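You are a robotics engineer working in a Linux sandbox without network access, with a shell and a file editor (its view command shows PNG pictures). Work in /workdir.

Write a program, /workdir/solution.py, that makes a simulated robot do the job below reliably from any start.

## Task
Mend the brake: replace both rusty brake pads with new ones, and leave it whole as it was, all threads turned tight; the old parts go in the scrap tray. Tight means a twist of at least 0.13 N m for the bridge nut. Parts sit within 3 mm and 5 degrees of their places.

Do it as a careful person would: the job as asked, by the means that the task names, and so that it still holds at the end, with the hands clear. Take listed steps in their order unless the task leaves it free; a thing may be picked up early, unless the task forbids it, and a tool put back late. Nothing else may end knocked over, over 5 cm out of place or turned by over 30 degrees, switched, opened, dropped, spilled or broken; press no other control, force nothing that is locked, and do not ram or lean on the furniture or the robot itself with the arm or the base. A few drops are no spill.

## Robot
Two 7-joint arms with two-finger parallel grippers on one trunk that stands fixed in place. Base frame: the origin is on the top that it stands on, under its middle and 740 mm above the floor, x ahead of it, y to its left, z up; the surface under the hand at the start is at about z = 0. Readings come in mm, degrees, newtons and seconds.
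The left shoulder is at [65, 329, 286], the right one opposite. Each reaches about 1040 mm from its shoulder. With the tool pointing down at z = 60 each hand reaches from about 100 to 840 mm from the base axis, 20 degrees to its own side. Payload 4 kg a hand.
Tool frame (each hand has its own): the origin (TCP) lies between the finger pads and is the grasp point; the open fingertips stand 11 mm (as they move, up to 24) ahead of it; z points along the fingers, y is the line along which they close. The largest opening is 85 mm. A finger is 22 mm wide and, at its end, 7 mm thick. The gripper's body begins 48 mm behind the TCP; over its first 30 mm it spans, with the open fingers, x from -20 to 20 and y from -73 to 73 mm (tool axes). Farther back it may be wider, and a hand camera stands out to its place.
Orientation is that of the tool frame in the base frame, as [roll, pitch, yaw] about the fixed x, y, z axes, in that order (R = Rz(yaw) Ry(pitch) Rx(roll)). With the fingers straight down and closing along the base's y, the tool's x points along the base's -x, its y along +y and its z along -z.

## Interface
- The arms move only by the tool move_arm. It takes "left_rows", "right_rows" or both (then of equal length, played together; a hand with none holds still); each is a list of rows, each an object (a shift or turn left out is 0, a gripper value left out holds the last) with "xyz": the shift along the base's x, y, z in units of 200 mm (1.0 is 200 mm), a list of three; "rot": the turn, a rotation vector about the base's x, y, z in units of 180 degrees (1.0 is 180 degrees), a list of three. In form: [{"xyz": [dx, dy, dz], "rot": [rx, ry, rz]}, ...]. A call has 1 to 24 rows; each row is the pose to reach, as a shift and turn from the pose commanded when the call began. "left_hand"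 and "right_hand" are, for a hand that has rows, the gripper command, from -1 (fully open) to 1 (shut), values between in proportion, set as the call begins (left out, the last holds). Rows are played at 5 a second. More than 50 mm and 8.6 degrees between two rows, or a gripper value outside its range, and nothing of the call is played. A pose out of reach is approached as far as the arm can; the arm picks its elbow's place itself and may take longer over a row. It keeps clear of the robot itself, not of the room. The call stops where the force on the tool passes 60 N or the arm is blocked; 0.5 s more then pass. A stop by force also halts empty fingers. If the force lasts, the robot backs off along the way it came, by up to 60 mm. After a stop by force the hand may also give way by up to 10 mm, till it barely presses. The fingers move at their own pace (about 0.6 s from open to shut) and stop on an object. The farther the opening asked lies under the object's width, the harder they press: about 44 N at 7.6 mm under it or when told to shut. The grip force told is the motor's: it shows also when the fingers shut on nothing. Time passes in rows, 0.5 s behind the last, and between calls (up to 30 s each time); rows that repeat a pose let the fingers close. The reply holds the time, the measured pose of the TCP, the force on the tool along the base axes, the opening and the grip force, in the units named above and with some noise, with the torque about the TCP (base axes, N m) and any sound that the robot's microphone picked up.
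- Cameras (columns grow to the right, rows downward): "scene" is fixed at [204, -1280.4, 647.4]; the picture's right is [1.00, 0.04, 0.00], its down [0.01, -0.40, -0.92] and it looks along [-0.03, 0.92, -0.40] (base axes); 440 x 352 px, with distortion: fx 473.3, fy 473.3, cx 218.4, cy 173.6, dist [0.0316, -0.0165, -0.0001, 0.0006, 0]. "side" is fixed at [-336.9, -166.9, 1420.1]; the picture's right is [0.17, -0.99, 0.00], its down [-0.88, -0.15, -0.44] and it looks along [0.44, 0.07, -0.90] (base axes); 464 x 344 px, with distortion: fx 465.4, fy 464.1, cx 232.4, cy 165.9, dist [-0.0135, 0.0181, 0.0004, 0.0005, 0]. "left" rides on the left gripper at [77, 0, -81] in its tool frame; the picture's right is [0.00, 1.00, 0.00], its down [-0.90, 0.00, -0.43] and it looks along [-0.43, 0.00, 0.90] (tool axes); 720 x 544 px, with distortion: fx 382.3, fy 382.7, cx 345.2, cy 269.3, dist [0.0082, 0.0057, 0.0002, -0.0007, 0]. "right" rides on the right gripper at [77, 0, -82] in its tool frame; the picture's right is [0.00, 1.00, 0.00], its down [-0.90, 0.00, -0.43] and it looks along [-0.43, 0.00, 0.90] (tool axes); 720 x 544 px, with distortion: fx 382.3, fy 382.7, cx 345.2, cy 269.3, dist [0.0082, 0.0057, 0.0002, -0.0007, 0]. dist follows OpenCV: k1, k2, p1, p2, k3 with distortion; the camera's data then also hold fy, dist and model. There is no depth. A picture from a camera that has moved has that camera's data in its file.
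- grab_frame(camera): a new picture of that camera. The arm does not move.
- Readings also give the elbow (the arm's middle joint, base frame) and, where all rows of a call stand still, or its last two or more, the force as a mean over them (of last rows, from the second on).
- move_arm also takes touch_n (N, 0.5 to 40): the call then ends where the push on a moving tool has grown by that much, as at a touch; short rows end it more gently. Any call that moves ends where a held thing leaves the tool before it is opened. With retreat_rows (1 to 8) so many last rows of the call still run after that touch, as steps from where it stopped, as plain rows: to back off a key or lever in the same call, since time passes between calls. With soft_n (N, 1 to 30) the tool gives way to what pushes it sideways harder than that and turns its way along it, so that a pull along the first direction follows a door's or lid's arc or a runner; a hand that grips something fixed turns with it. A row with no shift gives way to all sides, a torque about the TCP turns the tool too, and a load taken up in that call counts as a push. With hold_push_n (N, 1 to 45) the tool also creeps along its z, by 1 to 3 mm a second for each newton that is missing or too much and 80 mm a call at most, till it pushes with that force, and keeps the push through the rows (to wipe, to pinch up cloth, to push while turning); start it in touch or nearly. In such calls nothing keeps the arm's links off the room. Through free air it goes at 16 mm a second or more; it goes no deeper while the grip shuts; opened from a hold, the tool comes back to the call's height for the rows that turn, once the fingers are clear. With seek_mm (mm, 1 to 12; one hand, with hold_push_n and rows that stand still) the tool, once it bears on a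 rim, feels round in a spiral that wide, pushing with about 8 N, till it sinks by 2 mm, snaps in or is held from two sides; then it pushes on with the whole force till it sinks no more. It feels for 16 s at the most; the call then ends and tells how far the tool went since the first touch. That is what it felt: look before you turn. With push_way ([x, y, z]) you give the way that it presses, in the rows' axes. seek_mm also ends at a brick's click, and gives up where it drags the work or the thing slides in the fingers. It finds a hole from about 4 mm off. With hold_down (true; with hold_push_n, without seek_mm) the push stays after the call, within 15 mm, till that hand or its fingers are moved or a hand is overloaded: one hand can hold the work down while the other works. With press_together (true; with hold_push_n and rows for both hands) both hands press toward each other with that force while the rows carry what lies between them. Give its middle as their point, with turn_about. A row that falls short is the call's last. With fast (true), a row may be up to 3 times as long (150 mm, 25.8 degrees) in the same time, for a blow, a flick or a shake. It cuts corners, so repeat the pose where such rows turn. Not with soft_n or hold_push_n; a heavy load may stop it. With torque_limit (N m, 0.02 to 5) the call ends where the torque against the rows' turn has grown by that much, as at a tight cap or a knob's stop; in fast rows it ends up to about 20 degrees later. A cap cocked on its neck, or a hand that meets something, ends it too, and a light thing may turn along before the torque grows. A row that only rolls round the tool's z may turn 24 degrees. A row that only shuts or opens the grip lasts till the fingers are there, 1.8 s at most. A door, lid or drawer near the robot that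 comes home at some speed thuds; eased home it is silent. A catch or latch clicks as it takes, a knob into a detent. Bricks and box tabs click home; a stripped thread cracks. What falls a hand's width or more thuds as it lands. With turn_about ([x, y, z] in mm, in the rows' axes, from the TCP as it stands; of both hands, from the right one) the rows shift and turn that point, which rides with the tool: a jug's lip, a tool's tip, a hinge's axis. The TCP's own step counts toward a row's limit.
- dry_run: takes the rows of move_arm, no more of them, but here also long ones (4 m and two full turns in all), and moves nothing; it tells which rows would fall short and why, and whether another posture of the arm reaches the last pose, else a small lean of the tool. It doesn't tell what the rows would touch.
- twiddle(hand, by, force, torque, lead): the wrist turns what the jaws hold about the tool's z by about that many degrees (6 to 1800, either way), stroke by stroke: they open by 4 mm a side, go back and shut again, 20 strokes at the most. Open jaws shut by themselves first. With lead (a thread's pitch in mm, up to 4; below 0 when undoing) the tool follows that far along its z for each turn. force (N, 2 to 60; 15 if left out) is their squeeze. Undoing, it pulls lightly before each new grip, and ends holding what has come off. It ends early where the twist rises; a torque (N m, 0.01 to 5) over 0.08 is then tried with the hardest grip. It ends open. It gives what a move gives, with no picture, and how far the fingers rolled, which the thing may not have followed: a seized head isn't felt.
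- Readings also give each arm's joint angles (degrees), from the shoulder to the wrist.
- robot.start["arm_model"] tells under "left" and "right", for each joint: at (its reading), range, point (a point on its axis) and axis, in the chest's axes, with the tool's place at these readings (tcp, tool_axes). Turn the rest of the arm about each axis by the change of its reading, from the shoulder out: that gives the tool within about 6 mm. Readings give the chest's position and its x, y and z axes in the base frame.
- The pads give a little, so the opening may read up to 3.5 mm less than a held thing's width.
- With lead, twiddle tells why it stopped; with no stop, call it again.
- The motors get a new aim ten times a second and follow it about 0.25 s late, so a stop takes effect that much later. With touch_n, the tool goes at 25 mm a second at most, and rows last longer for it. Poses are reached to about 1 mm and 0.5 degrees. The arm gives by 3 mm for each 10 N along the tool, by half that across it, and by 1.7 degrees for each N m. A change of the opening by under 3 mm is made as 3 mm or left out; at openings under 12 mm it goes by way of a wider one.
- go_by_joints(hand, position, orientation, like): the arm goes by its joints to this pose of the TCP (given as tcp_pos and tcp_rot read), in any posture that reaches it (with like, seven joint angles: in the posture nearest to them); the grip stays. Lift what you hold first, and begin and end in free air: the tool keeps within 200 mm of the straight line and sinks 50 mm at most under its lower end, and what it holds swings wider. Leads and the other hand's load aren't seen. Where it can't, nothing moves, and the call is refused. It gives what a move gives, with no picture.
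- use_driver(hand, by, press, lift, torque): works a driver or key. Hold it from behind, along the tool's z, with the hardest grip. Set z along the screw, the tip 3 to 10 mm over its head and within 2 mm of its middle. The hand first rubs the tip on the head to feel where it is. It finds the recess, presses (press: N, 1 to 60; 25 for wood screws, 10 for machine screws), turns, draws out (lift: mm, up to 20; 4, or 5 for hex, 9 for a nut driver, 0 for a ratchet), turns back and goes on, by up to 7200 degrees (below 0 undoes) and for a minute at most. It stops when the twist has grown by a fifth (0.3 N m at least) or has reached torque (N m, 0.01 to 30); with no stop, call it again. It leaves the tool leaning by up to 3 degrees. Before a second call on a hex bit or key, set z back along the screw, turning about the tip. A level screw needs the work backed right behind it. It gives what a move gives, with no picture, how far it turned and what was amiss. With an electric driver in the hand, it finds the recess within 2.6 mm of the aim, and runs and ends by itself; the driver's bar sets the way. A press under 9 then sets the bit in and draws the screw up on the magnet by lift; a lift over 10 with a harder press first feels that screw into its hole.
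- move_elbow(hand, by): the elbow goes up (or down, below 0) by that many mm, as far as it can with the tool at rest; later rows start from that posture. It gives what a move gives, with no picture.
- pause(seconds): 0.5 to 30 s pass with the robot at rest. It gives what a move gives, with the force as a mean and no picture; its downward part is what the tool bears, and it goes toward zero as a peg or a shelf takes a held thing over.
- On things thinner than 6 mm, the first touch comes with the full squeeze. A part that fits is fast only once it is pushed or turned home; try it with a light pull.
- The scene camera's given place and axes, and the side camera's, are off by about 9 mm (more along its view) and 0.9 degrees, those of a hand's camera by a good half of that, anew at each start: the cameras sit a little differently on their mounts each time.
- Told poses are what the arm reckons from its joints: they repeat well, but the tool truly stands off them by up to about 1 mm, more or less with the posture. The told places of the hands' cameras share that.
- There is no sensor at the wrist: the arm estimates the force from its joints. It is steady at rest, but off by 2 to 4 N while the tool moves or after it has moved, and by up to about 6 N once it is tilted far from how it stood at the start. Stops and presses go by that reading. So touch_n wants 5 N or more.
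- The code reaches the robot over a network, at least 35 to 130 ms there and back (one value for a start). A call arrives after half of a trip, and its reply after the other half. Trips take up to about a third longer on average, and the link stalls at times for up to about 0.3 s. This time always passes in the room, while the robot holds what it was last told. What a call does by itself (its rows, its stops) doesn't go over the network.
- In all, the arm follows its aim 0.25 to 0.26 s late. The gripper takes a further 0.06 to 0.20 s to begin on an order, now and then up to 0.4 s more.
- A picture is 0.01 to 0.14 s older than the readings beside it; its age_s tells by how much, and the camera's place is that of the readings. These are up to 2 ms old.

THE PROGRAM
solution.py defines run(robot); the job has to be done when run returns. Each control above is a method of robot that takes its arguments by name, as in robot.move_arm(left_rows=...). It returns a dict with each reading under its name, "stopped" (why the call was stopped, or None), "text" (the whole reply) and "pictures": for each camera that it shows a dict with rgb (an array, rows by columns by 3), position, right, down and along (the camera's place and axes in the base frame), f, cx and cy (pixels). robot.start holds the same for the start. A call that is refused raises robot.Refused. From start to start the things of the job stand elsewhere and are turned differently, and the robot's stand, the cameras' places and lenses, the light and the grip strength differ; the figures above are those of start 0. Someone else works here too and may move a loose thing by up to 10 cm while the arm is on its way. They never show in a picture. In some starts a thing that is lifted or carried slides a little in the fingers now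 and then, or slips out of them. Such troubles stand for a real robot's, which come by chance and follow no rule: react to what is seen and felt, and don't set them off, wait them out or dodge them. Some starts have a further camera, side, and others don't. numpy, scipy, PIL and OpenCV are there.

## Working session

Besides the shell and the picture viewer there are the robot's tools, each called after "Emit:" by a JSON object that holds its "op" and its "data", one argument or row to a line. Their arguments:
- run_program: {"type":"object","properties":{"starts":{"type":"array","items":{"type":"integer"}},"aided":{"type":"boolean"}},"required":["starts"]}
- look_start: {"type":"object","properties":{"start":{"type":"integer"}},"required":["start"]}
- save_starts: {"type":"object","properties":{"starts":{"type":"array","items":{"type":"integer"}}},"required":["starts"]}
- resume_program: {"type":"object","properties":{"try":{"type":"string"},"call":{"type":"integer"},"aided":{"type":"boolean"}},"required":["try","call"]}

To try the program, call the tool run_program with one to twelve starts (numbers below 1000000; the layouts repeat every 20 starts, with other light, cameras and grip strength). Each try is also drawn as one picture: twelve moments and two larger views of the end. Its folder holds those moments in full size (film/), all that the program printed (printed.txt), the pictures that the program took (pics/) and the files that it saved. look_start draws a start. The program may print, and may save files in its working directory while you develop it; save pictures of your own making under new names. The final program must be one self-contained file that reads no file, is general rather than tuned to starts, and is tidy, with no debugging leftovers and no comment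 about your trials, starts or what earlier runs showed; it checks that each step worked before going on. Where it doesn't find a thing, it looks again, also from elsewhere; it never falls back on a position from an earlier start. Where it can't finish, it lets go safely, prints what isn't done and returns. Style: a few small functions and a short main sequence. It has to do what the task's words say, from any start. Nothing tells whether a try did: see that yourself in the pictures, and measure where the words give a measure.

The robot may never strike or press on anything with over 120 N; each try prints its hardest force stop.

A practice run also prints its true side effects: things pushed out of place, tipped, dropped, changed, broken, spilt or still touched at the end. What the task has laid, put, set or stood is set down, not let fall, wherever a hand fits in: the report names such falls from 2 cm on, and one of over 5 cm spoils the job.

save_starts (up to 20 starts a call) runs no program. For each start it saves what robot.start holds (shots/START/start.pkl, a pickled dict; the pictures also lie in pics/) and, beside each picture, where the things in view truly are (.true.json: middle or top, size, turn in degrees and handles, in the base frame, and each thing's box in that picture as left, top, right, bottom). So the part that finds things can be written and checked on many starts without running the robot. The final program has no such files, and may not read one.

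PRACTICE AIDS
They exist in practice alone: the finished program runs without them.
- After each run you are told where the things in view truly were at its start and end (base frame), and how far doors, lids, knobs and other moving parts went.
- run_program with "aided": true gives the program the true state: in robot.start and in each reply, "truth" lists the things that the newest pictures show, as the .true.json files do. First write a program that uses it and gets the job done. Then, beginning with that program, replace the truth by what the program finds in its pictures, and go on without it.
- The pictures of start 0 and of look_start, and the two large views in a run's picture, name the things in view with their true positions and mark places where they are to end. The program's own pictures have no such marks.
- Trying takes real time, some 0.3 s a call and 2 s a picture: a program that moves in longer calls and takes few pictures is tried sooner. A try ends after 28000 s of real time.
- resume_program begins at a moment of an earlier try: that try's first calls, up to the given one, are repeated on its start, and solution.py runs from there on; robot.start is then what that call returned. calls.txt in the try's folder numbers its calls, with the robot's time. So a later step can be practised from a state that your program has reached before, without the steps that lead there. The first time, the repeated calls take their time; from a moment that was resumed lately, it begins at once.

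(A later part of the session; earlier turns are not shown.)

```bash
cd /workdir && cat src/z_dev.py dev.py ev.py collect_tail.py; ls; ls runs
```

```text
# ======== development logging only
import pickle as _pk, time as _tm, traceback as _tb
_LOG = dict(views=[], fits=[], events=[])
_ST = dict(truth=None, t=0, n=0)
_F = open('trace.txt', 'w')
_print = print
def _say(*a): _print(f"{_ST['t']:.0f} #{_ST['n']}", *a, file=_F, flush=True)
def print(*a):
    _say('**', *a); _print(f"{_ST['t']:.0f}", *a)
_NAMES = {'brake': 'brake stand', 'bridge': 'black caliper bridge', 'clip': 'pad retainer clip', 'rusty pad': 'rusty brake pad', 'new pad': 'new brake pad'}
def _err(part, pose):
    L = [t for t in _ST['truth'] or [] if t['name'] == _NAMES.get(part.name, part.name)]
    if not L: return ''
    pts = np.vstack([s.points for s in part.shape]); c = place(pose, (pts.min(0) + pts.max(0)) / 2)
    t = min(L, key=lambda t: norm(np.array(t['centre']) - c))
    return f"err {np.round(c - t['centre'], 1)} {wrap(yaw_of(pose) - t['yaw'], part.period):.1f}" + (f" TILT {t['tilt']}" if t['tilt'] else '')
class _Rob:
    def __init__(s, r): s.r = r; s.start = r.start; s.Refused = r.Refused
    def __getattr__(s, k):
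        def f(**kw):
            try: r = getattr(s.r, k)(**kw)
            except s.r.Refused as e:
                _say('REFUSED', k, e); raise
            _ST['n'] += 1
            if r.get('truth') is not None: _ST['truth'] = r['truth']; _watch(r['truth'])
            if 't' in r: _ST['t'] = r['t']
            extra = [l for l in r['text'].split('\n') if not l.startswith(('left_', 'right_', 't:', 'chest', 'left j', 'right j')) and 'as was asked' not in l]
            if k != 'grab_frame' and extra and 'every row' not in extra[0]: _say('  !!', k, ' | '.join(extra)[:260])
            _LOG['events'].append(dict(n=_ST['n'], k=k, kw={a: (b if 'rows' not in a else (len(b), b[-1])) for a, b in kw.items()}, r={a: b for a, b in r.items() if a not in ('pictures', 'truth', 'text')}))
            if k == 'grab_frame': _ST['pic'] = {a: b for a, b in r['pictures'][kw['camera']].items() if a != 'rgb'}
            return r
        return f
def _wrap(cls, name, after):
    old = getattr(cls, name)
    def new(*a, **k):
        r = old(*a, **k); after(r, *a, **k); return r
    setattr(cls, name, new)
def _look(v, arm):
    v.n = _ST['n']; _LOG['views'].append(dict(n=v.n, side=arm.side, T=arm.pose, w=arm.opening, mount=arm.mount, cam=_ST['pic'], truth=_ST['truth'], t=_ST['t'], tag=_ST.get('step')))
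_wrap(Arm, 'look', _look)
def _match(r, b, view, part, pose, *a, **k):
    d = step_of(inv(pose) @ r[0])
    _say(f"  fit {part.name}{' HELD' if b.arm.load is part else ''} z{view.tool[2,3]:.0f} q{r[1]:.2f} d{np.round(d,1)}", _err(part, r[0]))
    _LOG['fits'].append(dict(n=view.n, name=part.name, held=b.arm.load is part, guess=pose, pose=r[0], q=r[1], a=a, k=k, hiders=[(p.name, p.pose) for p in b.parts if p is not part and p.offset is not None and not p.lost]))
_wrap(Bench, 'match', _match)
_wrap(Bench, 'calibrate', lambda r, b: _say('calibrated', b.arm.side, np.round(step_of(b.arm.mount), 2), _err(b.stand, b.stand.pose)))
_wrap(Bench, 'choose', lambda r, b, part, *a, **k: _say('choose', b.arm.side, part.name, np.round(step_of(r[0])), 'twist', round(b.arm.twist(part.pose @ r[0])), round(b.arm.twist(r[1] @ r[0])), 'goal', np.round((inv(b.stand.pose) @ r[1])[:3, 3])))
_wrap(Bench, 'take', lambda r, b, part, *a: _say('took', part.name, b.arm.opening, b.arm.read('force')))
_wrap(Bench, 'insert', lambda r, b, part, *a: _say('inserted', part.name, round(part.pose[2, 3], 1), b.arm.read('force')))
_wrap(Bench, 'set_down', lambda r, b, part, *a: _say('set', part.name, np.round((inv(b.stand.pose) @ part.pose)[:3, 3])))
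_wrap(Bench, 'track_load', lambda r, b, v: _say('  load', b.arm.load.name, np.round(step_of(inv(_ST['off']) @ b.arm.load.offset), 1), _err(b.arm.load, b.arm.load.pose)))
_wrap(Bench, 'lift', lambda r, b, part, *a: _ST.update(off=part.offset))
_SEEN = {}
def _watch(T):
    for t in T:
        if t['name'] in ('brake stand', 'scrap tray', 'slotted pad block', 'black spin-on filter', 'caliper paint can', 'brake leaflet'):
            if t['name'] in _SEEN and norm(np.subtract(_SEEN[t['name']], t['centre'])) > 4: _say('MOVED', t['name'], _SEEN[t['name']], t['centre'], t['yaw'])
            _SEEN[t['name']] = t['centre']
_attempt, _run = attempt, run
def attempt(bench, step, *args):
    _ST['step'] = step.__name__ + ' ' + getattr(args[0], 'name', '') if args else step.__name__
    _say('=====', _ST['step'], f'cpu {_tm.process_time():.0f}'); return _attempt(bench, step, *args)
def run(robot):
    np.set_printoptions(suppress=True, linewidth=200)
    try: _run(_Rob(robot))
    except Exception: _say(_tb.format_exc()); _print(_tb.format_exc()[-600:])
    finally: _pk.dump(_LOG, open('log.pkl', 'wb'))
import pickle,glob,sys,os,json
import numpy as np,cv2
np.set_printoptions(precision=2,suppress=True,linewidth=200)
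def load_src(*names):
    g={}
    exec(''.join(open(f'/workdir/src/{n}.py').read() for n in names),g); return g
class FakeArm: pass
def cam_pose(c):
    T=np.eye(4); T[:3,:3]=np.array([c['right'],c['down'],c['along']]).T; T[:3,3]=c['position']
    u,_,v=np.linalg.svd(T[:3,:3]); T[:3,:3]=u@v; return T
def load_run(run,View):
    L=pickle.load(open(f'/workdir/runs/{run}/log.pkl','rb'))
    fs=[f for f in sorted(glob.glob(f'/workdir/runs/{run}/pics/*.png')) if '/000_' not in f]
    arms={}; out=[]
    for l,f in zip(L,fs):
        a=arms.get(l['side'])
        if a is None: a=arms[l['side']]=FakeArm(); a.mount=np.linalg.inv(l['T'])@cam_pose(l['cam']); a.told=a.mount.copy()
        a.pose=l['T']; a.opening=l['w']
        pic=dict(l['cam'],rgb=cv2.imread(f)[...,::-1]); v=View(pic,a); v.l=l; v.raw=pic['rgb']; v.f=f; out.append(v)
    return out
def draw(v,items,crop=None,S=2,size=None):
    im=cv2.resize(np.ascontiguousarray(v.raw[...,::-1]),None,fx=S,fy=S,interpolation=cv2.INTER_CUBIC); allp=[]
    for shape,pose in items:
        pts,n,t=v.outline(shape,pose); px=v.project(pts@pose[:3,:3].T+pose[:3,3]); allp.append(px)
        for p in px: cv2.circle(im,tuple(np.round(((p+.5)*S-.5)*16).astype(int)),14,(255,255,0),-1,cv2.LINE_AA,4)
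    if crop:
        p=np.vstack(allp); c=(p.min(0)+p.max(0))/2 if len(p) else np.array([360,272]); h=int((np.ptp(p,axis=0).max()/2+15)*S) if len(p) else 200
        im=cv2.resize(cv2.getRectSubPix(im,(2*h,2*h),tuple(map(float,c*S))),(crop,crop),interpolation=cv2.INTER_AREA)
    return im
def sheet(ims,cols,f='/workdir/v/o.png'):
    ims=list(ims)
    while len(ims)%cols: ims.append(ims[0]*0)
    cv2.imwrite(f,np.vstack([np.hstack(ims[i:i+cols]) for i in range(0,len(ims),cols)]))
def bundle(G,groups,make,d,dspread,reaches=(6,4,3,2,2),mount=True,pspread=(3,3,0,0,0,2),noise=(.4,.4,.4,.06,.06,.06)):
    """groups: list of [pose, views]; make(d)->shape. Fits dims, group poses, mounts, per view noise"""
    from scipy.spatial import cKDTree
    moved,place=G['moved'],G['place']
    d=np.array(d,float); d0=d.copy(); dspread=np.array(dspread,float)
    arms=list({id(v.arm):v.arm for _,vs in groups for v in vs}.values())
    allv=[(gi,v) for gi,(_,vs) in enumerate(groups) for v in vs]
    K=len(d); n=K+6*len(arms)+6*len(groups)+6*len(allv)
    sc=np.r_[dspread,np.tile((5,5,5,1,1,1) if mount else (0,)*6,len(arms)),np.tile(pspread,len(groups)),np.tile(noise,len(allv))]
    x=np.zeros(n); m0=[a.mount.copy() for a in arms]; p0=[g[0].copy() for g in groups]; t0=[v.tool.copy() for _,v in allv]
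    for reach in reaches:
        S=make(d); Sd=[make(d+.1*np.eye(K)[k]) for k in range(K)]
        J=[];r=[];w=[]
        for vi,(gi,v) in enumerate(allv):
            P=groups[gi][0]; pts,nr,tg,cl=v.edges(S,P,reach)
            if len(pts)==0: continue
            f=lambda p,P=P,C=v.camera:((v.project(place(P,p),C)-tg)*nr).sum(1)
            r0=f(pts); j=np.zeros((len(pts),n))
            # derivative of each point by dims: from the segment it lies on
            allp=np.vstack([s.points for s in S if s.tint is not None]); own=np.concatenate([[i]*len(s.points) for i,s in enumerate(S) if s.tint is not None])
            segs=[];off=0
            for s in S:
                if s.tint is None: continue
                lp=cv2.convexHull(v.project(place(P,s.points)).astype(np.float32),returnPoints=False)[:,0]+off; off+=len(s.points); segs+=list(zip(lp,np.roll(lp,-1)))
            segs=np.array(segs); A,Bq=allp[segs[:,0]],allp[segs[:,1]]
            t=(((pts[:,None]-A)*(Bq-A)).sum(2)/(((Bq-A)**2).sum(1)+1e-9)).clip(0,1); e=np.linalg.norm(A+t[...,None]*(Bq-A)-pts[:,None],axis=2); b=e.argmin(1); t=t[np.arange(len(b)),b][:,None]
            for k in range(K):
                if dspread[k]:
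                    ap=np.vstack([s.points for s in Sd[k] if s.tint is not None]); j[:,k]=(f(ap[segs[b,0]]*(1-t)+ap[segs[b,1]]*t)-r0)/.1
            ai=[id(a) for a in arms].index(id(v.arm))
            for k in range(6):
                E=moved(.05*np.eye(6)[k])
                j[:,K+6*ai+k]=(f(pts,C=v.camera@E)-r0)/.05
                j[:,K+6*len(arms)+6*gi+k]=(f(pts,P=P@E)-r0)/.05
                j[:,K+6*len(arms)+6*len(groups)+6*vi+k]=(f(pts,C=v.tool@E@v.arm.mount)-r0)/.05
            J.append(j);r.append(r0);w.append(cl)
        J=np.vstack(J);r=np.concatenate(r);w=np.concatenate(w); fr=np.flatnonzero(sc); J=J[:,fr]; ch=np.zeros(len(fr))
        for width in np.geomspace(reach,reach/4,5):
            W=J.T*w/(1+((r+J@ch)/width)**2)**2
            ch=-np.linalg.solve(W@J+np.diag(sc[fr]**-2.),W@r+x[fr]/sc[fr]**2)
        x[fr]+=ch; d=d0+x[:K]
        for i,a in enumerate(arms): a.mount=m0[i]@moved(x[K+6*i:K+6*i+6])
        o=K+6*len(arms)
        for i,g in enumerate(groups): g[0]=p0[i]@moved(x[o+6*i:o+6*i+6])
        o+=6*len(groups)
        for i,(_,v) in enumerate(allv): v.tool=t0[i]@moved(x[o+6*i:o+6*i+6])
    e=r+J@ch
    print('dims',d,'inl',np.mean(np.abs(e)<1).round(2),'med',np.median(np.abs(e)).round(2))
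    for (_,v),t in zip(allv,t0): v.fixed=v.tool; v.tool=t
    return d,x[o:].reshape(-1,6)
def truth(v,name,near=None):
    L=[t for t in v.l['truth'] if t['name']==name]
    if not L: return None
    t=min(L,key=lambda t:0 if near is None else np.linalg.norm(np.array(t['centre'])-near))
    a=np.radians(t['yaw']); T=np.eye(4); T[:2,:2]=[[np.cos(a),-np.sin(a)],[np.sin(a),np.cos(a)]]; T[:3,3]=[*t['centre'][:2],t['foot_top_z'][0]]; return T
ALL=('a_geom','b_shapes','c_fit','d_find','e_arm','f_job')
def load_log(run,View):
    L=pickle.load(open(f'/workdir/runs/{run}/log.pkl','rb'))
    fs=[f for f in sorted(glob.glob(f'/workdir/runs/{run}/pics/*.png')) if '/000_' not in f]; fs.sort(key=lambda f:int(f.split('/')[-1].split('_')[0]))
    V={}
    class Lazy(dict):
        def __missing__(s,n):
            l,f=V[n]; a=FakeArm(); a.mount=l['mount']; a.pose=l['T']; a.opening=l['w']; a.calibrated=True
            pic=dict(l['cam'],rgb=cv2.imread(f)[...,::-1]); v=View(pic,a); v.l=l; v.raw=pic['rgb']; v.f=f; v.n=n; return v
    for l,f in zip(L['views'],fs): V[l['n']]=(l,f)
    return L,Lazy()
def shapes(G): return {'brake':G['STAND'],'scrap tray':G['TRAY'],'bridge':G['BRIDGE'],'clip':G['CLIP'],'bridge nut':G['NUT'],'rusty pad':G['pad_shape'](G['ANY']),'new pad':G['pad_shape'](G['BLUE'])}
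def fit_image(G,V,f,size=390,pose=None):
    S=shapes(G); v=V[f['n']]; v.hiders[1:]=[(S[n],p) for n,p in f['hiders'] if n!='scrap tray']
    im=draw(v,[(S[f['name']],f['pose'] if pose is None else pose)],size,S=3); cv2.putText(im,f"{v.f.split('/')[3]} #{f['n']} q{f['q']:.2f}",(3,14),0,.5,(0,255,255),1); return im
import pickle,sys,numpy as np
np.set_printoptions(precision=1,suppress=True,linewidth=220)
L=pickle.load(open(f'runs/{sys.argv[1]}/log.pkl','rb')); a,b=int(sys.argv[2]),int(sys.argv[3])
for e in L['events']:
    if a<=e['n']<=b:
        r=e['r']; kw=dict(e['kw']); side='right' if any(k.startswith('right') for k in kw) else 'left'
        rows=kw.pop(side+'_rows',None); rs=f"{rows[0]}x {np.array(rows[1]['xyz'])*200} {np.array(rows[1]['rot'])*180}" if rows else ''
        kw={k:(round(v,2) if isinstance(v,float) else v) for k,v in kw.items()}
        if side+'_tcp_pos' in r: print(e['n'],f"{r['t']:.0f}",e['k'][:4],side[0],rs,kw or '','->',np.array(r[side+'_tcp_pos']),'yaw',r[side+'_tcp_rot'][2],'F',np.array(r[side+'_force']),'Tz',r[side+'_wrist_torque'][2],'w',r[side+'_gripper_width'],(r['stopped'] or '')[:40])
        else: print(e['n'],e['k'],kw)

# ======== collection of fallen parts (development only)
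_rng = np.random.default_rng()
def _truth_pose(t): return at(*t['centre'][:2], t['foot_top_z'][0], t['yaw'])
def _survey(bench, name, near):
    arm = bench.arm
    bench.look_down(near, 400)
    L = [t for t in _ST['truth'] if t['name'] == name and t['centre'] not in _ST.setdefault('old', [])]
    if not L: _say('DROP unseen', name); return
    t = min(L, key=lambda t: norm(np.array(t['centre'][:2]) - near[:2])); _ST['old'].append(t['centre'])
    _say('DROP', t, 'rel', np.round(place(inv(bench.stand.pose), t['centre'])))
    c = np.array(t['centre'], float); _ST['step'] = 'fallen ' + name + ' ' + ' '.join(map(str, t['centre']))
    rel = place(inv(bench.stand.pose), c); low = 240 if abs(rel[0]) < 170 and abs(rel[1]) < 150 else 150
    try:
        bench.look_down(c, 260)
        for tw in (-90, 0, 90):
            h = arm.bearing(at(*c)) + tw
            arm.travel(tool(c[0], c[1], low, h), 85); arm.look()
    except Trouble as e: _say('survey', e); bench.recover()
def _drop(bench, part, goal):
    arm = bench.arm
    spot = _ST['spots'].pop(0)
    p = place(bench.stand.pose, (*spot, 0)); h = arm.bearing(at(*p)) + _rng.uniform(-90, 90)
    hang = arm.pose[2, 3] - part.pose[2, 3]
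    arm.travel(tool(p[0], p[1], hang + 205, h))
    if abs(spot[1]) > 140: arm.go(tool(p[0], p[1], hang + _rng.uniform(60, 200), h) @ moved((0, 0, 0, *_rng.uniform(-28, 28, 2), 0)))
    arm.load = None; part.put(at(1000, 0, 0)); part.lost = True
    arm.shift(hold=4, opening=60)
    arm.go(tool(p[0], p[1], 300, h))
    _survey(bench, _NAMES.get(part.name, part.name), p)
def _probe(bench):
    for arm in bench.arms:
        bench.use(arm)
        for pad in _ST['pads']:
            ok = []
            for h in (0, 180, 90, 270):
                for lean in (0, -15, 15, -30, 30):
                    g = pad @ grip(0, -4.5, 47, h, lean)
                    way = above(g, 30) @ at(z=-80)
                    if arm.reaches(arm.route(arm.pose, way, 25) + [above(g, 30), g]): ok.append((h, lean, round(arm.twist(g)), round(min(arm.strain(g), 999))))
            _say('PROBE', arm.side, pad[:2, 3], ok)
def run(robot):
    np.set_printoptions(suppress=True, linewidth=200)
    try:
        bench = Bench(_Rob(robot)); bench.use(bench.arms[0])
        bench.look_down(place(bench.stand.pose, (170, 0, 0)), 420, bench.arm.bearing(bench.stand.pose) + 150)
        _ST['pads'] = [_truth_pose(t) for t in _ST['truth'] if t['name'] == 'new brake pad']
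        _probe(bench); bench.use(bench.arms[0])
        _ST['spots'] = [(-40, 190), (_rng.uniform(-70, 30), _rng.uniform(25, 75)), (-130, 250), (-130, 160), (-250, 200), (_rng.uniform(-60, 0), _rng.uniform(40, 110)), (-60, 290), (-200, 290)]
        Bench.set_down = _drop
        for step in [*[(remove_nut, nut) for nut in bench.nuts], (park, bench.bridge), (park, bench.clip), *[(scrap, pad) for pad in bench.old_pads]]:
            _say('=====', step[1].name)
            try: step[0](bench, step[1])
            except Trouble as e:
                _say('**', e); p = step[1].pose[:3, 3]; bench.recover()
                if 'slipped' not in str(e): raise
                _survey(bench, _NAMES.get(step[1].name, step[1].name), p)
                if apart(step[1].pose, bench.stand.pose) < 10 and step[1] in (bench.bridge, bench.clip):
                    step[1].put(bench.stand.pose @ (BRIDGE_SEAT if step[1] is bench.bridge else CLIP_SEAT), bench.stand); step[1].lost = False; step[0](bench, step[1])
        for pad, pose in zip(bench.new_pads, _ST['pads']): pad.put(pose)
        for pad in bench.new_pads:
            hold, goal = bench.choose(pad, [bench.stand.pose @ at(-60, 250, 0, y) for y in (0, 180)])
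            bench.take(pad, hold); bench.lift(pad, 25)
            if pad is bench.new_pads[1] and _rng.random() < .7:
                bench.arm.shift(_rng.uniform(0, 120)); bench.arm.load = None; bench.arm.shift(hold=4, opening=30); p = pad.pose[:3, 3]; bench.arm.rise(300); _survey(bench, 'new brake pad', p)
            else: _drop(bench, pad, goal)
    except Exception: _say(_tb.format_exc())
    finally: _pk.dump(_LOG, open('log.pkl', 'wb'))
aided.py
build.sh
collect_tail.py
crop.py
dev.py
ev.py
final.py
lib0.py
lib1.py
mont.py
pics
pr.sh
probe1.py
probe2.py
runs
shots
showfit.py
slips.py
solution.py
src
start0
t1.py
t2.py
t3.py
t4.py
t5.py
t6.py
t7.py
tq.py
tr.sh
v
002_start0
003_start0
004_start0
005_start0
006_start0
007_start0
008_start4
008_start6
009_start1
009_start10
009_start2
009_start3
009_start5
009_start7
009_start8
009_start9
010_start0
010_start6
011_start0
011_start1
011_start4
011_start6
012_start0
012_start1
012_start2
012_start3
012_start4
012_start5
012_start6
012_start7
013_start10
013_start11
013_start13
013_start14
013_start15
013_start2
013_start3
013_start4
013_start6
013_start7
013_start8
013_start9
014_start0
014_start10
014_start13
014_start14
014_start15
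014_start17
014_start5
014_start6
```

```bash
cd /workdir && python3 ev.py 014_start13 252 274; grep -n "MOVED\|\*\*\|!!" runs/014_start13/trace.txt | cut -c1-260 | head -30; echo; grep -n "MOVED\|\*\*\|!!" runs/014_start17/trace.txt | cut -c1-300; tail -8 runs/014_start17/trace.txt | cut -c1-200
```

```text
252 grab_frame {'camera': 'left'}
253 402 move l 15x [ 0.   0.  -0.4] [ 0.1  0.1 90.2] {'left_hand': -1.0} -> [445.2  10.4 150.1] yaw -40.1 F [1.  0.8 0.5] Tz 0.05 w 84.8 
254 grab_frame {'camera': 'left'}
255 405 move l 15x [-0.2 -0.4 -0.1] [-0.2  0.2 89.8] {'left_hand': -1.0} -> [445.    9.1 150.4] yaw 49.4 F [ 0.5  0.3 -1.1] Tz -0.02 w 84.8 
256 grab_frame {'camera': 'left'}
257 410 move l 20x [-145.3   11.3  269.6] [   0.1   -0.  -139.8] {'left_hand': -1.0} -> [300.1  21.6 419.8] yaw -90.4 F [1.2 0.5 0.2] Tz -0.09 w 84.8 
258 grab_frame {'camera': 'left'}
259 dry_run {}
260 412 move l 5x [-150.7  -46.2 -130.5] [-0.  -0.1  0. ] {'left_hand': 0.2} -> [148.9 -24.4 288.8] yaw -90.1 F [ 0.6 -0.1  1. ] Tz 0.03 w 34.3 
261 grab_frame {'camera': 'left'}
262 413 move l 2x [  0.3  -0.7 -69.4] [-0.  -0.1 -0.2] {'left_hand': 0.2} -> [149.6 -25.1 219.6] yaw -90.6 F [ 0.8  1.1 -0.3] Tz -0.03 w 34.3 
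263 grab_frame {'camera': 'left'}
264 414 move l 1x [ -0.5   0.3 -10.3] [-0.   0.   0.3]  -> [148.5 -25.8 209.2] yaw -90.0 F [0.  1.5 0.1] Tz 0.04 w 34.3 
265 416 move l 6x [  0.    0.  -29.9] [0. 0. 0.] {'touch_n': 10} -> [149.3 -25.5 179.5] yaw -90.0 F [-1.4  1.9 -0.5] Tz 0.19 w 34.3 
266 417 move l 1x [-0.2  0.7 -0.2] [-0.  -0.1 -0.3]  -> [148.9 -24.8 179.3] yaw -90.6 F [-1.7  0.7  0.8] Tz 0.11 w 34.3 
267 418 move l 1x [0. 0. 0.] [0. 0. 0.] {'left_hand': 1.0} -> [148.9 -24.8 179.4] yaw -90.6 F [-1.6  0.8  1.2] Tz 0.1 w 20.1 
268 420 move l 8x [ 0.  0. 38.] [0. 0. 0.] {'touch_n': 15} -> [149.2 -26.7 217.4] yaw -90.6 F [-0.2 -3.5 -3. ] Tz -0.12 w 20.1 
269 422 move l 5x [160.2  57.   12.7] [  0.2  -0.  -25.2]  -> [307.8  30.7 230.5] yaw -115.8 F [-3.8 -1.7  0.1] Tz -0.17 w 19.6 
270 423 move l 3x [  1.6  -0.4 -96.7] [ 7. 21. -0.]  -> [310.1  31.9 132.8] yaw -115.5 F [1.  1.3 1.4] Tz 0.14 w 0.0 stopped in row 3 (left hand): the held t
271 424 move l 1x [0. 0. 0.] [0. 0. 0.] {'left_hand': 0.48} -> [310.2  31.9 132.5] yaw -115.4 F [ 0.3 -0.3  0.2] Tz -0.04 w 21.9 
272 430 move l 15x [  0.    0.  147.5] [0. 0. 0.] {'touch_n': 20} -> [310.   32.  280.1] yaw -115.4 F [-0.7  0.  -0.9] Tz -0.22 w 21.9 
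273 432 move l 3x [ 0.   0.  99.9] [-0. -0. -0.]  -> [310.2  31.5 380.3] yaw -115.4 F [-0.2  0.9  0.7] Tz 0.08 w 21.9 
274 435 go_b l  {'hand': 'left', 'position': [330, 60, 440], 'orientation': [180, 0, -45], 'like': [45, 10, 0, 70, 0, 100, 0]} -> [329.9  59.8 439.3] yaw -44.9 F [0.1 0.9 2.5] Tz 0.1 w 21.9 
10:50 #21   !! dry_run left hand would fall short: row 3, 4, 5, 6, 7 (row 3: the arm would meet the other arm; short by 19.0 mm and 16.0 degrees; no clear posture reaches the last pose from here; it does with the tool turned by [-14.0, 5.0, 0.0] degrees about 
11:50 #22   !! dry_run left hand would fall short: row 3, 4, 5, 6, 7 (row 3: joint 6 at its end (1 is at the shoulder); short by 39.0 mm and 30.0 degrees; no clear posture reaches the last pose from here)
12:50 #23   !! dry_run left hand would fall short: row 3, 4, 5, 6, 7 (row 3: the arm would meet the other arm; short by 14.0 mm and 12.0 degrees; another posture of the arm reaches the last pose)
13:50 #24   !! dry_run left hand would fall short: row 2, 3, 4, 5, 6, 7 (row 2: joint 6 at its end (1 is at the shoulder); short by 9.0 mm and 6.0 degrees; no clear posture reaches the last pose from here)
14:50 #25   !! dry_run left hand would fall short: row 4, 5, 6, 7 (row 4: joint 6, 7 at its end (1 is at the shoulder); short by 21.0 mm and 125.0 degrees; another posture of the arm reaches the last pose)
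15:50 #26   !! dry_run left hand would fall short: row 1, 2, 3, 4 (row 1: the arm would meet the other arm; short by 54.0 mm and 0.0 degrees; no clear posture reaches the last pose from here; it does with the tool turned by [-14.0, 5.0, 0.0] degrees about the 
16:50 #28   !! dry_run left hand would fall short: row 1, 2, 3, 4 (row 1: joint 6 at its end (1 is at the shoulder); short by 115.0 mm and 7.0 degrees; no clear posture reaches the last pose from here)
17:50 #30   !! dry_run left hand would fall short: row 1, 2, 3, 4 (row 1: joint 6 at its end (1 is at the shoulder); short by 190.0 mm and 23.0 degrees; no clear posture reaches the last pose from here)
18:50 #32   !! dry_run left hand would fall short: row 2, 3 (row 2: joint 4, 6 at its end (1 is at the shoulder); short by 35.0 mm and 14.0 degrees; another posture of the arm reaches the last pose)
19:50 #33   !! dry_run left hand would fall short: row 2, 3, 4, 5 (row 2: the arm would meet the other arm; short by 50.0 mm and 21.0 degrees; no clear posture reaches the last pose from here; it does with the tool turned by [-14.0, 5.0, -4.0] degrees about th
20:50 #34   !! dry_run left hand would fall short: row 2, 3, 4, 5 (row 2: joint 4, 6 at its end (1 is at the shoulder); short by 67.0 mm and 26.0 degrees; no clear posture reaches the last pose from here; it does with the tool turned by [-12.0, -7.0, 5.0] degr
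21:50 #35   !! dry_run left hand would fall short: row 2, 3, 4, 5 (row 2: the arm would meet the other arm; short by 65.0 mm and 29.0 degrees; no clear posture reaches the last pose from here; it does with the tool turned by [-10.0, 26.0, -11.0] degrees about 
22:50 #36   !! dry_run left hand would fall short: row 4, 5, 6, 7, 8 (row 4: the arm would meet the other arm; short by 20.0 mm and 136.0 degrees; no clear posture reaches the last pose from here; it does with the tool turned by [-14.0, 5.0, 0.0] degrees about
23:50 #37   !! dry_run left hand would fall short: row 3, 4, 5, 6, 7, 8 (row 3: the arm would meet the other arm; short by 17.0 mm and 21.0 degrees; no clear posture reaches the last pose from here; it does with the tool turned by [-27.0, 10.0, -8.0] degrees a
24:50 #38   !! dry_run left hand would fall short: row 4, 5, 6, 7, 8 (row 4: joint 6, 7 at its end (1 is at the shoulder); short by 17.0 mm and 105.0 degrees; another posture of the arm reaches the last pose)
25:50 #39   !! dry_run left hand would fall short: row 3, 4, 5, 6, 7, 8 (row 3: joint 6 at its end (1 is at the shoulder); short by 40.0 mm and 51.0 degrees; no clear posture reaches the last pose from here; it does with the tool turned by [-9.0, 26.0, -11.0] 
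26:50 #40   !! dry_run left hand would fall short: row 4, 5, 6, 7, 8 (row 4: joint 6 at its end (1 is at the shoulder); short by 27.0 mm and 164.0 degrees; no clear posture reaches the last pose from here; it does with the tool turned by [-12.0, -7.0, 5.0] deg
28:50 #41   !! dry_run left hand would fall short: row 4, 5, 6, 7 (row 4: joint 7 at its end (1 is at the shoulder); short by 28.0 mm and 140.0 degrees; another posture of the arm reaches the last pose)
29:50 #42   !! dry_run left hand would fall short: row 3, 4, 5, 6, 7 (row 3: joint 6 at its end (1 is at the shoulder); short by 63.0 mm and 43.0 degrees; no clear posture reaches the last pose from here; it does with the tool turned by [-27.0, -11.0, -6.0] de
30:50 #43   !! dry_run left hand would fall short: row 4, 5, 6, 7 (row 4: joint 6, 7 at its end (1 is at the shoulder); short by 27.0 mm and 139.0 degrees; another posture of the arm reaches the last pose)
31:50 #44   !! dry_run left hand would fall short: row 2, 3, 4, 5, 6, 7 (row 2: joint 6 at its end (1 is at the shoulder); short by 23.0 mm and 16.0 degrees; no clear posture reaches the last pose from here)
32:50 #45   !! dry_run left hand would fall short: row 4, 5, 6, 7 (row 4: joint 6 at its end (1 is at the shoulder); short by 34.0 mm and 177.0 degrees; another posture of the arm reaches the last pose)
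33:50 #48   !! dry_run left hand would fall short: row 1, 2, 3, 4 (row 1: joint 6 at its end (1 is at the shoulder); short by 154.0 mm and 10.0 degrees; no clear posture reaches the last pose from here; it does with the tool turned by [-27.0, -11.0, -5.0] degr
34:50 #50   !! dry_run left hand would fall short: row 1, 2, 3, 4 (row 1: joint 6 at its end (1 is at the shoulder); short by 217.0 mm and 24.0 degrees; no clear posture reaches the last pose from here)
35:50 #52   !! dry_run left hand would fall short: row 2, 3, 4, 5 (row 2: joint 4, 6 at its end (1 is at the shoulder); short by 79.0 mm and 27.0 degrees; no clear posture reaches the last pose from here; it does with the tool turned by [-13.0, -6.0, 3.0] degr
36:50 #54   !! dry_run left hand would fall short: row 2, 3, 4, 5 (row 2: joint 4, 6 at its end (1 is at the shoulder); short by 103.0 mm and 35.0 degrees; no clear posture reaches the last pose from here; it does with the tool turned by [-25.0, -13.0, 11.0] d
37:50 #55   !! dry_run left hand would fall short: row 2, 3, 4, 5 (row 2: the arm would meet the other arm; short by 60.0 mm and 25.0 degrees; no clear posture reaches the last pose from here; it does with the tool turned by [-12.0, 5.0, -8.0] degrees about th
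38:50 #56   !! dry_run left hand would fall short: row 4, 5, 6, 7, 8 (row 4: joint 6, 7 at its end (1 is at the shoulder); short by 16.0 mm and 98.0 degrees; another posture of the arm reaches the last pose)
39:50 #57   !! dry_run left hand would fall short: row 3, 4, 5, 6, 7, 8 (row 3: joint 6 at its end (1 is at the shoulder); short by 24.0 mm and 27.0 degrees; no clear posture reaches the last pose from here; it does with the tool turned by [-14.0, 5.0, -4.0] d
40:50 #58   !! dry_run left hand would fall short: row 4, 5, 6, 7, 8 (row 4: joint 4, 6 at its end (1 is at the shoulder); short by 28.0 mm and 156.0 degrees; no clear posture reaches the last pose from here; it does with the tool turned by [-13.0, -6.0, 3.0] 

1:11 #3   !! move_arm right hand out of reach, approached as far as the arm can: row 20 (row 20: joint 1, 6 at its end (1 is at the shoulder); short by 24.0 mm and 0.0 degrees)
    ~~~~~~~~~~~~~~~~~~~~~~~~~~~~~~~~~~~~~~~~^^^^^^
  File "solution.py", line 508, in fold
    self.go(at(*way[0][:3, 3] - self.pose[:3, 3]) @ self.pose, *way)
    ~~~~~~~^^^^^^^^^^^^^^^^^^^^^^^^^^^^^^^^^^^^^^^^^^^^^^^^^^^^^^^^^
  File "solution.py", line 457, in go
    raise Trouble(f'the {self.side} arm did not get to {now[-1][:3, 3].round()}')
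<run_path>.Trouble: the right arm did not get to [ -10. -520.  460.]
```

```bash
cd /workdir && grep -h "DROP" runs/014_*/trace.txt | cut -c1-330; grep -h MOVED runs/01[23]*/trace.txt | cut -c1-200
```

```text
210 #162 DROP {'name': 'bridge nut', 'centre': [561.0, 91.0, 9.0], 'size': [17.0, 20.0, 24.0], 'yaw': 63.0, 'tilt': 90, 'foot_top_z': [-4.0, 21.0]} rel [-42. 311.   9.]
341 #217 DROP {'name': 'bridge nut', 'centre': [423.0, 120.0, 9.0], 'size': [17.0, 20.0, 24.0], 'yaw': 127.0, 'tilt': 90, 'foot_top_z': [-4.0, 21.0]} rel [-71. 173.   9.]
379 #243 DROP {'name': 'black caliper bridge', 'centre': [539.0, 154.0, 6.0], 'size': [124.0, 22.0, 12.0], 'yaw': -17.0, 'tilt': 0, 'foot_top_z': [0.0, 12.0]} rel [-107.  289.    6.]
418 #270 DROP {'name': 'pad retainer clip', 'centre': [478.0, 225.0, 10.0], 'size': [156.0, 20.0, 20.0], 'yaw': 20.0, 'tilt': 0, 'foot_top_z': [0.0, 20.0]} rel [-177.  228.   10.]
456 #299 DROP {'name': 'rusty brake pad', 'centre': [466.0, 227.0, 36.0], 'size': [60.0, 14.0, 68.0], 'yaw': -78.0, 'tilt': 0, 'foot_top_z': [2.0, 70.0]} rel [-178.  217.   37.]
490 #325 DROP {'name': 'rusty brake pad', 'centre': [451.0, 54.0, 7.0], 'size': [60.0, 14.0, 68.0], 'yaw': 111.0, 'tilt': 90, 'foot_top_z': [0.0, 14.0]} rel [ -6. 202.   7.]
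524 #349 DROP {'name': 'new brake pad', 'centre': [622.0, 185.0, 7.0], 'size': [60.0, 14.0, 68.0], 'yaw': 46.0, 'tilt': 90, 'foot_top_z': [0.0, 14.0]} rel [-138.  372.    7.]
552 #372 DROP {'name': 'new brake pad', 'centre': [254.0, -158.0, 56.0], 'size': [60.0, 14.0, 68.0], 'yaw': -89.0, 'tilt': 0, 'foot_top_z': [22.0, 90.0]} rel [207.   7.  56.]
208 #164 DROP {'name': 'bridge nut', 'centre': [446.0, 47.0, 9.0], 'size': [17.0, 20.0, 24.0], 'yaw': -48.0, 'tilt': 90, 'foot_top_z': [-4.0, 21.0]} rel [54. 94.  9.]
336 #218 DROP {'name': 'bridge nut', 'centre': [478.0, 131.0, 12.0], 'size': [17.0, 20.0, 24.0], 'yaw': -10.0, 'tilt': 0, 'foot_top_z': [0.0, 24.0]} rel [-29. 128.  13.]
370 #244 DROP {'name': 'black caliper bridge', 'centre': [633.0, 232.0, 11.0], 'size': [124.0, 22.0, 12.0], 'yaw': -7.0, 'tilt': 90, 'foot_top_z': [0.0, 22.0]} rel [-129.  284.   11.]
405 #271 DROP {'name': 'pad retainer clip', 'centre': [581.0, 206.0, 10.0], 'size': [156.0, 20.0, 20.0], 'yaw': 2.0, 'tilt': 0, 'foot_top_z': [0.0, 20.0]} rel [-103.  231.   10.]
447 #309 DROP {'name': 'rusty brake pad', 'centre': [554.0, 414.0, 7.0], 'size': [60.0, 14.0, 68.0], 'yaw': -129.0, 'tilt': 90, 'foot_top_z': [0.0, 14.0]} rel [-313.  206.    7.]
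484 #336 DROP {'name': 'rusty brake pad', 'centre': [481.0, 194.0, 12.0], 'size': [60.0, 14.0, 68.0], 'yaw': 40.0, 'tilt': 90, 'foot_top_z': [-1.0, 25.0]} rel [-93. 132.  12.]
220 #166 DROP {'name': 'bridge nut', 'centre': [247.0, 14.0, 9.0], 'size': [17.0, 20.0, 24.0], 'yaw': 58.0, 'tilt': 90, 'foot_top_z': [-4.0, 21.0]} rel [-114.   97.    9.]
359 #222 DROP {'name': 'bridge nut', 'centre': [189.0, -126.0, 163.0], 'size': [17.0, 20.0, 24.0], 'yaw': 15.0, 'tilt': 90, 'foot_top_z': [154.0, 171.0]} rel [ 26.  39. 163.]
394 #248 DROP {'name': 'black caliper bridge', 'centre': [445.0, 10.0, 6.0], 'size': [124.0, 22.0, 12.0], 'yaw': -153.0, 'tilt': 180, 'foot_top_z': [0.0, 12.0]} rel [-110.  295.    6.]
437 #276 DROP {'name': 'pad retainer clip', 'centre': [321.0, 122.0, 10.0], 'size': [156.0, 20.0, 20.0], 'yaw': 160.0, 'tilt': 90, 'foot_top_z': [0.0, 20.0]} rel [-222.  171.   10.]
216 #162 DROP {'name': 'bridge nut', 'centre': [483.0, 173.0, 9.0], 'size': [17.0, 20.0, 24.0], 'yaw': 104.0, 'tilt': 90, 'foot_top_z': [-4.0, 21.0]} rel [-121.  284.    9.]
344 #217 DROP {'name': 'bridge nut', 'centre': [272.0, 58.0, 17.0], 'size': [17.0, 20.0, 24.0], 'yaw': -148.0, 'tilt': 90, 'foot_top_z': [8.0, 25.0]} rel [-7. 72. 17.]
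377 #243 DROP unseen black caliper bridge
399 #261 DROP unseen pad retainer clip
426 #281 DROP unseen rusty brake pad
446 #298 DROP unseen rusty brake pad
466 #314 DROP {'name': 'new brake pad', 'centre': [396.0, 93.0, 13.0], 'size': [60.0, 14.0, 68.0], 'yaw': -48.0, 'tilt': 78, 'foot_top_z': [-1.0, 27.0]} rel [-43. 197.  14.]
496 #337 DROP {'name': 'new brake pad', 'centre': [216.0, -115.0, 7.0], 'size': [60.0, 14.0, 68.0], 'yaw': -15.0, 'tilt': 90, 'foot_top_z': [0.0, 14.0]} rel [166.  18.   8.]
205 #163 DROP {'name': 'bridge nut', 'centre': [474.0, 38.0, 9.0], 'size': [17.0, 20.0, 24.0], 'yaw': -139.0, 'tilt': 90, 'foot_top_z': [0.0, 17.0]} rel [-90. 274.   9.]
336 #217 DROP {'name': 'bridge nut', 'centre': [234.0, -31.0, 166.0], 'size': [17.0, 20.0, 24.0], 'yaw': 53.0, 'tilt': 0, 'foot_top_z': [154.0, 178.0]} rel [-20.  34. 166.]
369 #244 DROP {'name': 'black caliper bridge', 'centre': [442.0, 45.0, 6.0], 'size': [124.0, 22.0, 12.0], 'yaw': -114.0, 'tilt': 180, 'foot_top_z': [0.0, 12.0]} rel [-96. 243.   6.]
401 #270 DROP {'name': 'pad retainer clip', 'centre': [374.0, 34.0, 10.0], 'size': [156.0, 20.0, 20.0], 'yaw': -120.0, 'tilt': 0, 'foot_top_z': [0.0, 20.0]} rel [-84. 175.  10.]
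440 #298 DROP {'name': 'rusty brake pad', 'centre': [578.0, 242.0, 7.0], 'size': [60.0, 14.0, 68.0], 'yaw': 71.0, 'tilt': 90, 'foot_top_z': [0.0, 14.0]} rel [-293.  379.    7.]
474 #324 DROP {'name': 'rusty brake pad', 'centre': [311.0, -286.0, 7.0], 'size': [60.0, 14.0, 68.0], 'yaw': 143.0, 'tilt': 90, 'foot_top_z': [0.0, 14.0]} rel [235. 113.   7.]
212 #162 DROP {'name': 'bridge nut', 'centre': [537.0, 144.0, 9.0], 'size': [17.0, 20.0, 24.0], 'yaw': 115.0, 'tilt': 90, 'foot_top_z': [-4.0, 21.0]} rel [-95. 287.   9.]
341 #217 DROP {'name': 'bridge nut', 'centre': [387.0, -44.0, 9.0], 'size': [17.0, 20.0, 24.0], 'yaw': 122.0, 'tilt': 90, 'foot_top_z': [-4.0, 21.0]} rel [ 94. 137.  10.]
380 #243 DROP {'name': 'black caliper bridge', 'centre': [496.0, 193.0, 6.0], 'size': [124.0, 22.0, 12.0], 'yaw': 83.0, 'tilt': 0, 'foot_top_z': [0.0, 12.0]} rel [-145.  246.    6.]
418 #270 DROP {'name': 'pad retainer clip', 'centre': [452.0, 198.0, 19.0], 'size': [156.0, 20.0, 20.0], 'yaw': 10.0, 'tilt': 6, 'foot_top_z': [0.0, 37.0]} rel [-149.  202.   19.]
459 #299 DROP {'name': 'rusty brake pad', 'centre': [610.0, 381.0, 7.0], 'size': [60.0, 14.0, 68.0], 'yaw': -173.0, 'tilt': 90, 'foot_top_z': [0.0, 14.0]} rel [-332.  360.    8.]
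503 #327 DROP {'name': 'rusty brake pad', 'centre': [390.0, -11.0, 7.0], 'size': [60.0, 14.0, 68.0], 'yaw': 24.0, 'tilt': 90, 'foot_top_z': [0.0, 14.0]} rel [ 60. 142.   7.]
536 #351 DROP {'name': 'new brake pad', 'centre': [346.0, -185.0, 42.0], 'size': [60.0, 14.0, 68.0], 'yaw': -67.0, 'tilt': 0, 'foot_top_z': [8.0, 76.0]} rel [235.  98.  42.]
567 #374 DROP {'name': 'new brake pad', 'centre': [345.0, -182.0, 42.0], 'size': [60.0, 14.0, 68.0], 'yaw': -66.0, 'tilt': 0, 'foot_top_z': [8.0, 76.0]} rel [232.  97.  42.]
201 #162 DROP {'name': 'bridge nut', 'centre': [367.0, -129.0, 9.0], 'size': [17.0, 20.0, 24.0], 'yaw': -62.0, 'tilt': 90, 'foot_top_z': [0.0, 17.0]} rel [ 78. 168.   9.]
329 #216 DROP {'name': 'bridge nut', 'centre': [355.0, -77.0, 9.0], 'size': [17.0, 20.0, 24.0], 'yaw': 102.0, 'tilt': 90, 'foot_top_z': [-4.0, 21.0]} rel [ 27. 156.   9.]
364 #242 DROP {'name': 'black caliper bridge', 'centre': [427.0, 46.0, 6.0], 'size': [124.0, 22.0, 12.0], 'yaw': -25.0, 'tilt': 180, 'foot_top_z': [0.0, 12.0]} rel [-96. 228.   6.]
398 #268 DROP {'name': 'pad retainer clip', 'centre': [365.0, 28.0, 10.0], 'size': [156.0, 20.0, 20.0], 'yaw': -149.0, 'tilt': 180, 'foot_top_z': [0.0, 20.0]} rel [-78. 166.  10.]
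438 #296 DROP {'name': 'rusty brake pad', 'centre': [396.0, 285.0, 7.0], 'size': [60.0, 14.0, 68.0], 'yaw': -25.0, 'tilt': 90, 'foot_top_z': [0.0, 14.0]} rel [-335.  199.    7.]
471 #322 DROP unseen rusty brake pad
491 #343 DROP unseen new brake pad
510 #363 DROP unseen new brake pad
```

```bash
cd /workdir && grep -n "MOVED\|\*\*\|=====\|choose\|took" runs/014_start13/trace.txt | cut -c1-200; sed -n '/#248 DROP/,$p' runs/014_start13/trace.txt | cut -c1-220 | head -70; cat runs/014_start13/printed.txt | tail -20; ls runs/014_start13
```

```text
86:104 #118 ===== bridge nut
95:114 #128 took bridge nut 16.8 [-1.3 -0.7  0.2]
98:230 #174 ===== bridge nut
107:243 #184 took bridge nut 17.2 [-0.9  0.3  2. ]
109:348 #216 ** the bridge nut slipped out of the fingers
111:371 #230 ===== bridge
112:375 #233 choose left bridge [-27.   0.  26. 180.   0.   0.] twist -12 -43 goal [-120.  180.    0.]
117:384 #241 took bridge 21.9 [-0.2  0.5  1.6]
120:405 #256 ===== clip
121:410 #259 choose left clip [-74.   0.  25. 180.   0.   0.] twist -14 -51 goal [-140.  180.    0.]
126:418 #267 took clip 20.1 [-1.6  0.8  1.2]
127:420 #269 MOVED brake stand [154.0, -99.0, 90.0] [218.0, -14.0, 90.0] -73.0
128:420 #269 MOVED scrap tray [160.0, 170.0, 18.0] [157.0, 184.0, 18.0] -85.0
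130:423 #270 ** the clip slipped out of the fingers
132:449 #284 ===== rusty pad
135:456 #289 choose left rusty pad [  3.  -4.  73. 178.  -0. -23.] twist -8 -11 goal [-246.  -12.    4.]
137:458 #291 ** the rusty pad is not where it was
154:    r = old(*a, **k); after(r, *a, **k); return r
394 #248 DROP {'name': 'black caliper bridge', 'centre': [445.0, 10.0, 6.0], 'size': [124.0, 22.0, 12.0], 'yaw': -153.0, 'tilt': 180, 'foot_top_z': [0.0, 12.0]} rel [-110.  295.    6.]
405 #256 ===== clip
410 #259 choose left clip [-74.   0.  25. 180.   0.   0.] twist -14 -51 goal [-140.  180.    0.]
412 #261   fit brake z289 q0.73 d[ 0.4 -0.2  0.1  0.   0.   0.1] err [-0.2 -0.1  0.1] -0.3
412 #261   fit clip z289 q0.92 d[-0.4  0.3  0.   0.   0.   0.2] err [0.  0.3 0.2] -0.1
413 #263   fit brake z220 q0.74 d[-0.2 -0.1 -0.1  0.   0.  -0. ] err [-0.3  0.1  0. ] -0.3
413 #263   fit clip z220 q0.89 d[-0.3  0.2  0.   0.   0.   0.2] err [-0.2  0.4  0. ] -0.1
418 #267 took clip 20.1 [-1.6  0.8  1.2]
420 #269 MOVED brake stand [154.0, -99.0, 90.0] [218.0, -14.0, 90.0] -73.0
420 #269 MOVED scrap tray [160.0, 170.0, 18.0] [157.0, 184.0, 18.0] -85.0
423 #270   !! move_arm heard: thud | stopped in row 3 (left hand): the held thing left the tool; the commanded pose is now the measured one
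423 #270 ** the clip slipped out of the fingers
437 #276 DROP {'name': 'pad retainer clip', 'centre': [321.0, 122.0, 10.0], 'size': [156.0, 20.0, 20.0], 'yaw': 160.0, 'tilt': 90, 'foot_top_z': [0.0, 20.0]} rel [-222.  171.   10.]
449 #284 ===== rusty pad
454 #286   fit scrap tray z400 q0.71 d[-0.6  0.8  0.1  0.   0.   4.4] err [ 0.6 -2.4 -0.4] -0.6
456 #288   fit scrap tray z240 q0.72 d[1.3 3.8 0.1 0.  0.  4.3] err [ 0.  -0.4 -0.4] -0.7
456 #289 choose left rusty pad [  3.  -4.  73. 178.  -0. -23.] twist -8 -11 goal [-246.  -12.    4.]
458 #291   fit brake z294 q0.02 d[ 0.1  0.  -0.   0.   0.  -0.5] err [-64.3 -85.    0. ] -17.8
458 #291 ** the rusty pad is not where it was
466 #297   fit brake z281 q0.01 d[ 1.   2.1  0.   0.   0.  -0.3] err [-62.2 -85.9   0. ] -17.6
466 #297   fit brake z281 q0.57 d[ 1.3 -1.3 -0.   0.   0.  -2.5] err [-9.3 -3.8 -0. ] -179.5
466 #297   fit brake z281 q0.66 d[-1.3  1.8 -0.2  0.   0.  -2.7] err [ 0.7 -0.7 -0.2] 0.3
468 #299   fit brake z239 q0.66 d[-0.  -2.1 -0.1  0.   0.  -2.8] err [-9.4 -3.2 -0.1] -179.8
468 #299   fit brake z239 q0.80 d[-0.   2.1 -0.2  0.   0.  -2.8] err [ 0.2 -0.2 -0.2] 0.2
468 #299 Traceback (most recent call last):
  File "solution.py", line 1069, in run
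    try: step[0](bench, step[1])
         ~~~~~~~^^^^^^^^^^^^^^^^
  File "solution.py", line 884, in scrap
    take_off(bench, pad, goals, 43)
    ~~~~~~~~^^^^^^^^^^^^^^^^^^^^^^^
  File "solution.py", line 853, in take_off
    bench.take(part, hold)
    ~~~~~~~~~~^^^^^^^^^^^^
  File "solution.py", line 985, in new
    r = old(*a, **k); after(r, *a, **k); return r
  File "solution.py", line 711, in take
    raise Trouble(f'the {part.name} is not where it was')
<run_path>.Trouble: the rusty pad is not where it was

calls.txt
film
film.png
log.pkl
pics
printed.txt
solution.py
trace.txt
```

```bash
cd /workdir && for r in runs/01[234]_*; do echo "$r: $(grep '\*\*' $r/trace.txt | cut -c1-90 | head -6 | tr '\n' ';')"; done; cat slips.py
```

```text
runs/012_start0: 868 #551 ** done;
runs/012_start1: 801 #429 ** done;
runs/012_start2: 20 #7 ** the left arm did not get to [290.  22. 450.];24 #11 ** the left arm did not get to [290.  20. 450.];27 #15 ** the left arm did not get to [290.  20. 450.];30 #19 ** the left arm did not get to [290.  20. 450.];32 #21 ** not done: the left arm did not get to [290.  20. 450.];
runs/012_start3: 400 #211 ** the new pad is nowhere to be seen;421 #229 ** the new pad is nowhere to be seen;443 #247 ** the new pad is nowhere to be seen;465 #265 ** the new pad is nowhere to be seen;467 #267 ** not done: the new pad is nowhere to be seen;
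runs/012_start4: 376 #194 ** the new pad is nowhere to be seen;388 #206 ** the new pad is nowhere to be seen;400 #218 ** the new pad is nowhere to be seen;413 #230 ** the new pad is nowhere to be seen;414 #232 ** not done: the new pad is nowhere to be seen;
runs/012_start5: 764 #429 ** done;
runs/012_start6: 347 #181 ** something is in the way of the rusty pad;367 #188 ** not done: something is in the way of the rusty pad;
runs/012_start7: 18 #5 ** the left arm did not get to [290.  22. 450.];22 #9 ** the left arm did not get to [290.  20. 450.];26 #13 ** the left arm did not get to [290.  20. 450.];29 #17 ** the left arm did not get to [290.  20. 450.];31 #19 ** not done: the left arm did not get to [290.  20. 450.];
runs/013_start10: 755 #406 ** done;
runs/013_start11: 166 #72 ** the fingers did not shut squarely on the bridge nut;770 #412 ** done;
runs/013_start13: 378 #194 ** the left arm did not get to [ 173. -287.  240.];389 #201 ** the left arm did not get to [ 173. -286.  240.];400 #208 ** the left arm did not get to [ 173. -286.  240.];412 #215 ** the left arm did not get to [ 173. -286.  240.];418 #219 ** not done: the left arm did not get to [ 173. -286.  240.];
runs/013_start14: 166 #72 ** the fingers did not shut squarely on the bridge nut;485 #263 ** the new pad does not go into its seat;494 #269 ** not done: the right arm did not get to [315. 215. 132.];
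runs/013_start15: 386 #217 ** the left arm did not get to [ 154. -284.  240.];397 #224 ** the left arm did not get to [ 153. -284.  240.];407 #231 ** the left arm did not get to [ 154. -284.  240.];417 #238 ** the left arm did not get to [ 154. -284.  240.];424 #242 ** not done: the left arm did not get to [ 154. -284.  240.];
runs/013_start2: 768 #439 ** done;
runs/013_start3: 810 #448 ** done;
runs/013_start4: 291 #123 ** the bridge slipped out of the fingers;310 #136 ** the bridge is not where it was;324 #149 ** the bridge is not where it was;340 #166 ** the bridge is not where it was;346 #170 ** not done: the bridge is not where it was;
runs/013_start6: 255 #104 ** the bridge nut slipped out of the fingers;282 #127 ** the bridge slipped out of the fingers;389 #216 ** the left arm did not get to [ 104. -220.  240.];399 #223 ** the left arm did not get to [ 104. -220.  240.];411 #230 ** the left arm did not get to [ 104. -220.  240.];422 #237 ** the left arm did not get to [ 104. -219.  240.];
runs/013_start7: 320 #141 ** the clip slipped out of the fingers;343 #160 ** the fingers did not shut squarely on the clip;357 #171 ** the clip is not where it was;376 #188 ** the clip is not where it was;383 #192 ** not done: the clip is not where it was;
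runs/013_start8: 311 #142 ** the clip slipped out of the fingers;325 #153 ** the clip is not where it was;340 #166 ** the clip is not where it was;354 #179 ** the clip is not where it was;360 #183 ** not done: the clip is not where it was;
runs/013_start9: 517 #282 ** the new pad does not go into its seat;654 #353 ** the new pad does not go into its seat;788 #414 ** the new pad does not go into its seat;924 #486 ** the new pad does not go into its seat;946 #498 ** not done: the new pad does not go into its seat;
runs/014_start0: 
runs/014_start10: 
runs/014_start13: 348 #216 ** the bridge nut slipped out of the fingers;423 #270 ** the clip slipped out of the fingers;458 #291 ** the rusty pad is not where it was;    r = old(*a, **k); after(r, *a, **k); return r;
runs/014_start14: 
runs/014_start15:     r = old(*a, **k); after(r, *a, **k); return r;
runs/014_start17: 
runs/014_start5: 
runs/014_start6: 
import pickle,sys,glob,numpy as np
np.set_printoptions(precision=1,suppress=True,linewidth=220)
for run in sys.argv[1:]:
    L=pickle.load(open(f'runs/{run}/log.pkl','rb')); E=[e for e in L['events'] if 'left_tcp_pos' in e['r']]
    for i,e in enumerate(E):
        if 'left the tool' in (e['r']['stopped'] or ''):
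            side='right' if 'right_rows' in e['kw'] else 'left'
            print('==',run)
            for f in E[i-2:i+1]:
                r=f['r']; rows=f['kw'].get(side+'_rows'); print(' ',f['n'],r['t'],rows and (rows[0],np.array(rows[1]['xyz'])*200),np.array(r[side+'_tcp_pos']),'F',np.array(r[side+'_force']),'w',r[side+'_gripper_width'],(r['stopped'] or '')[:70])
```

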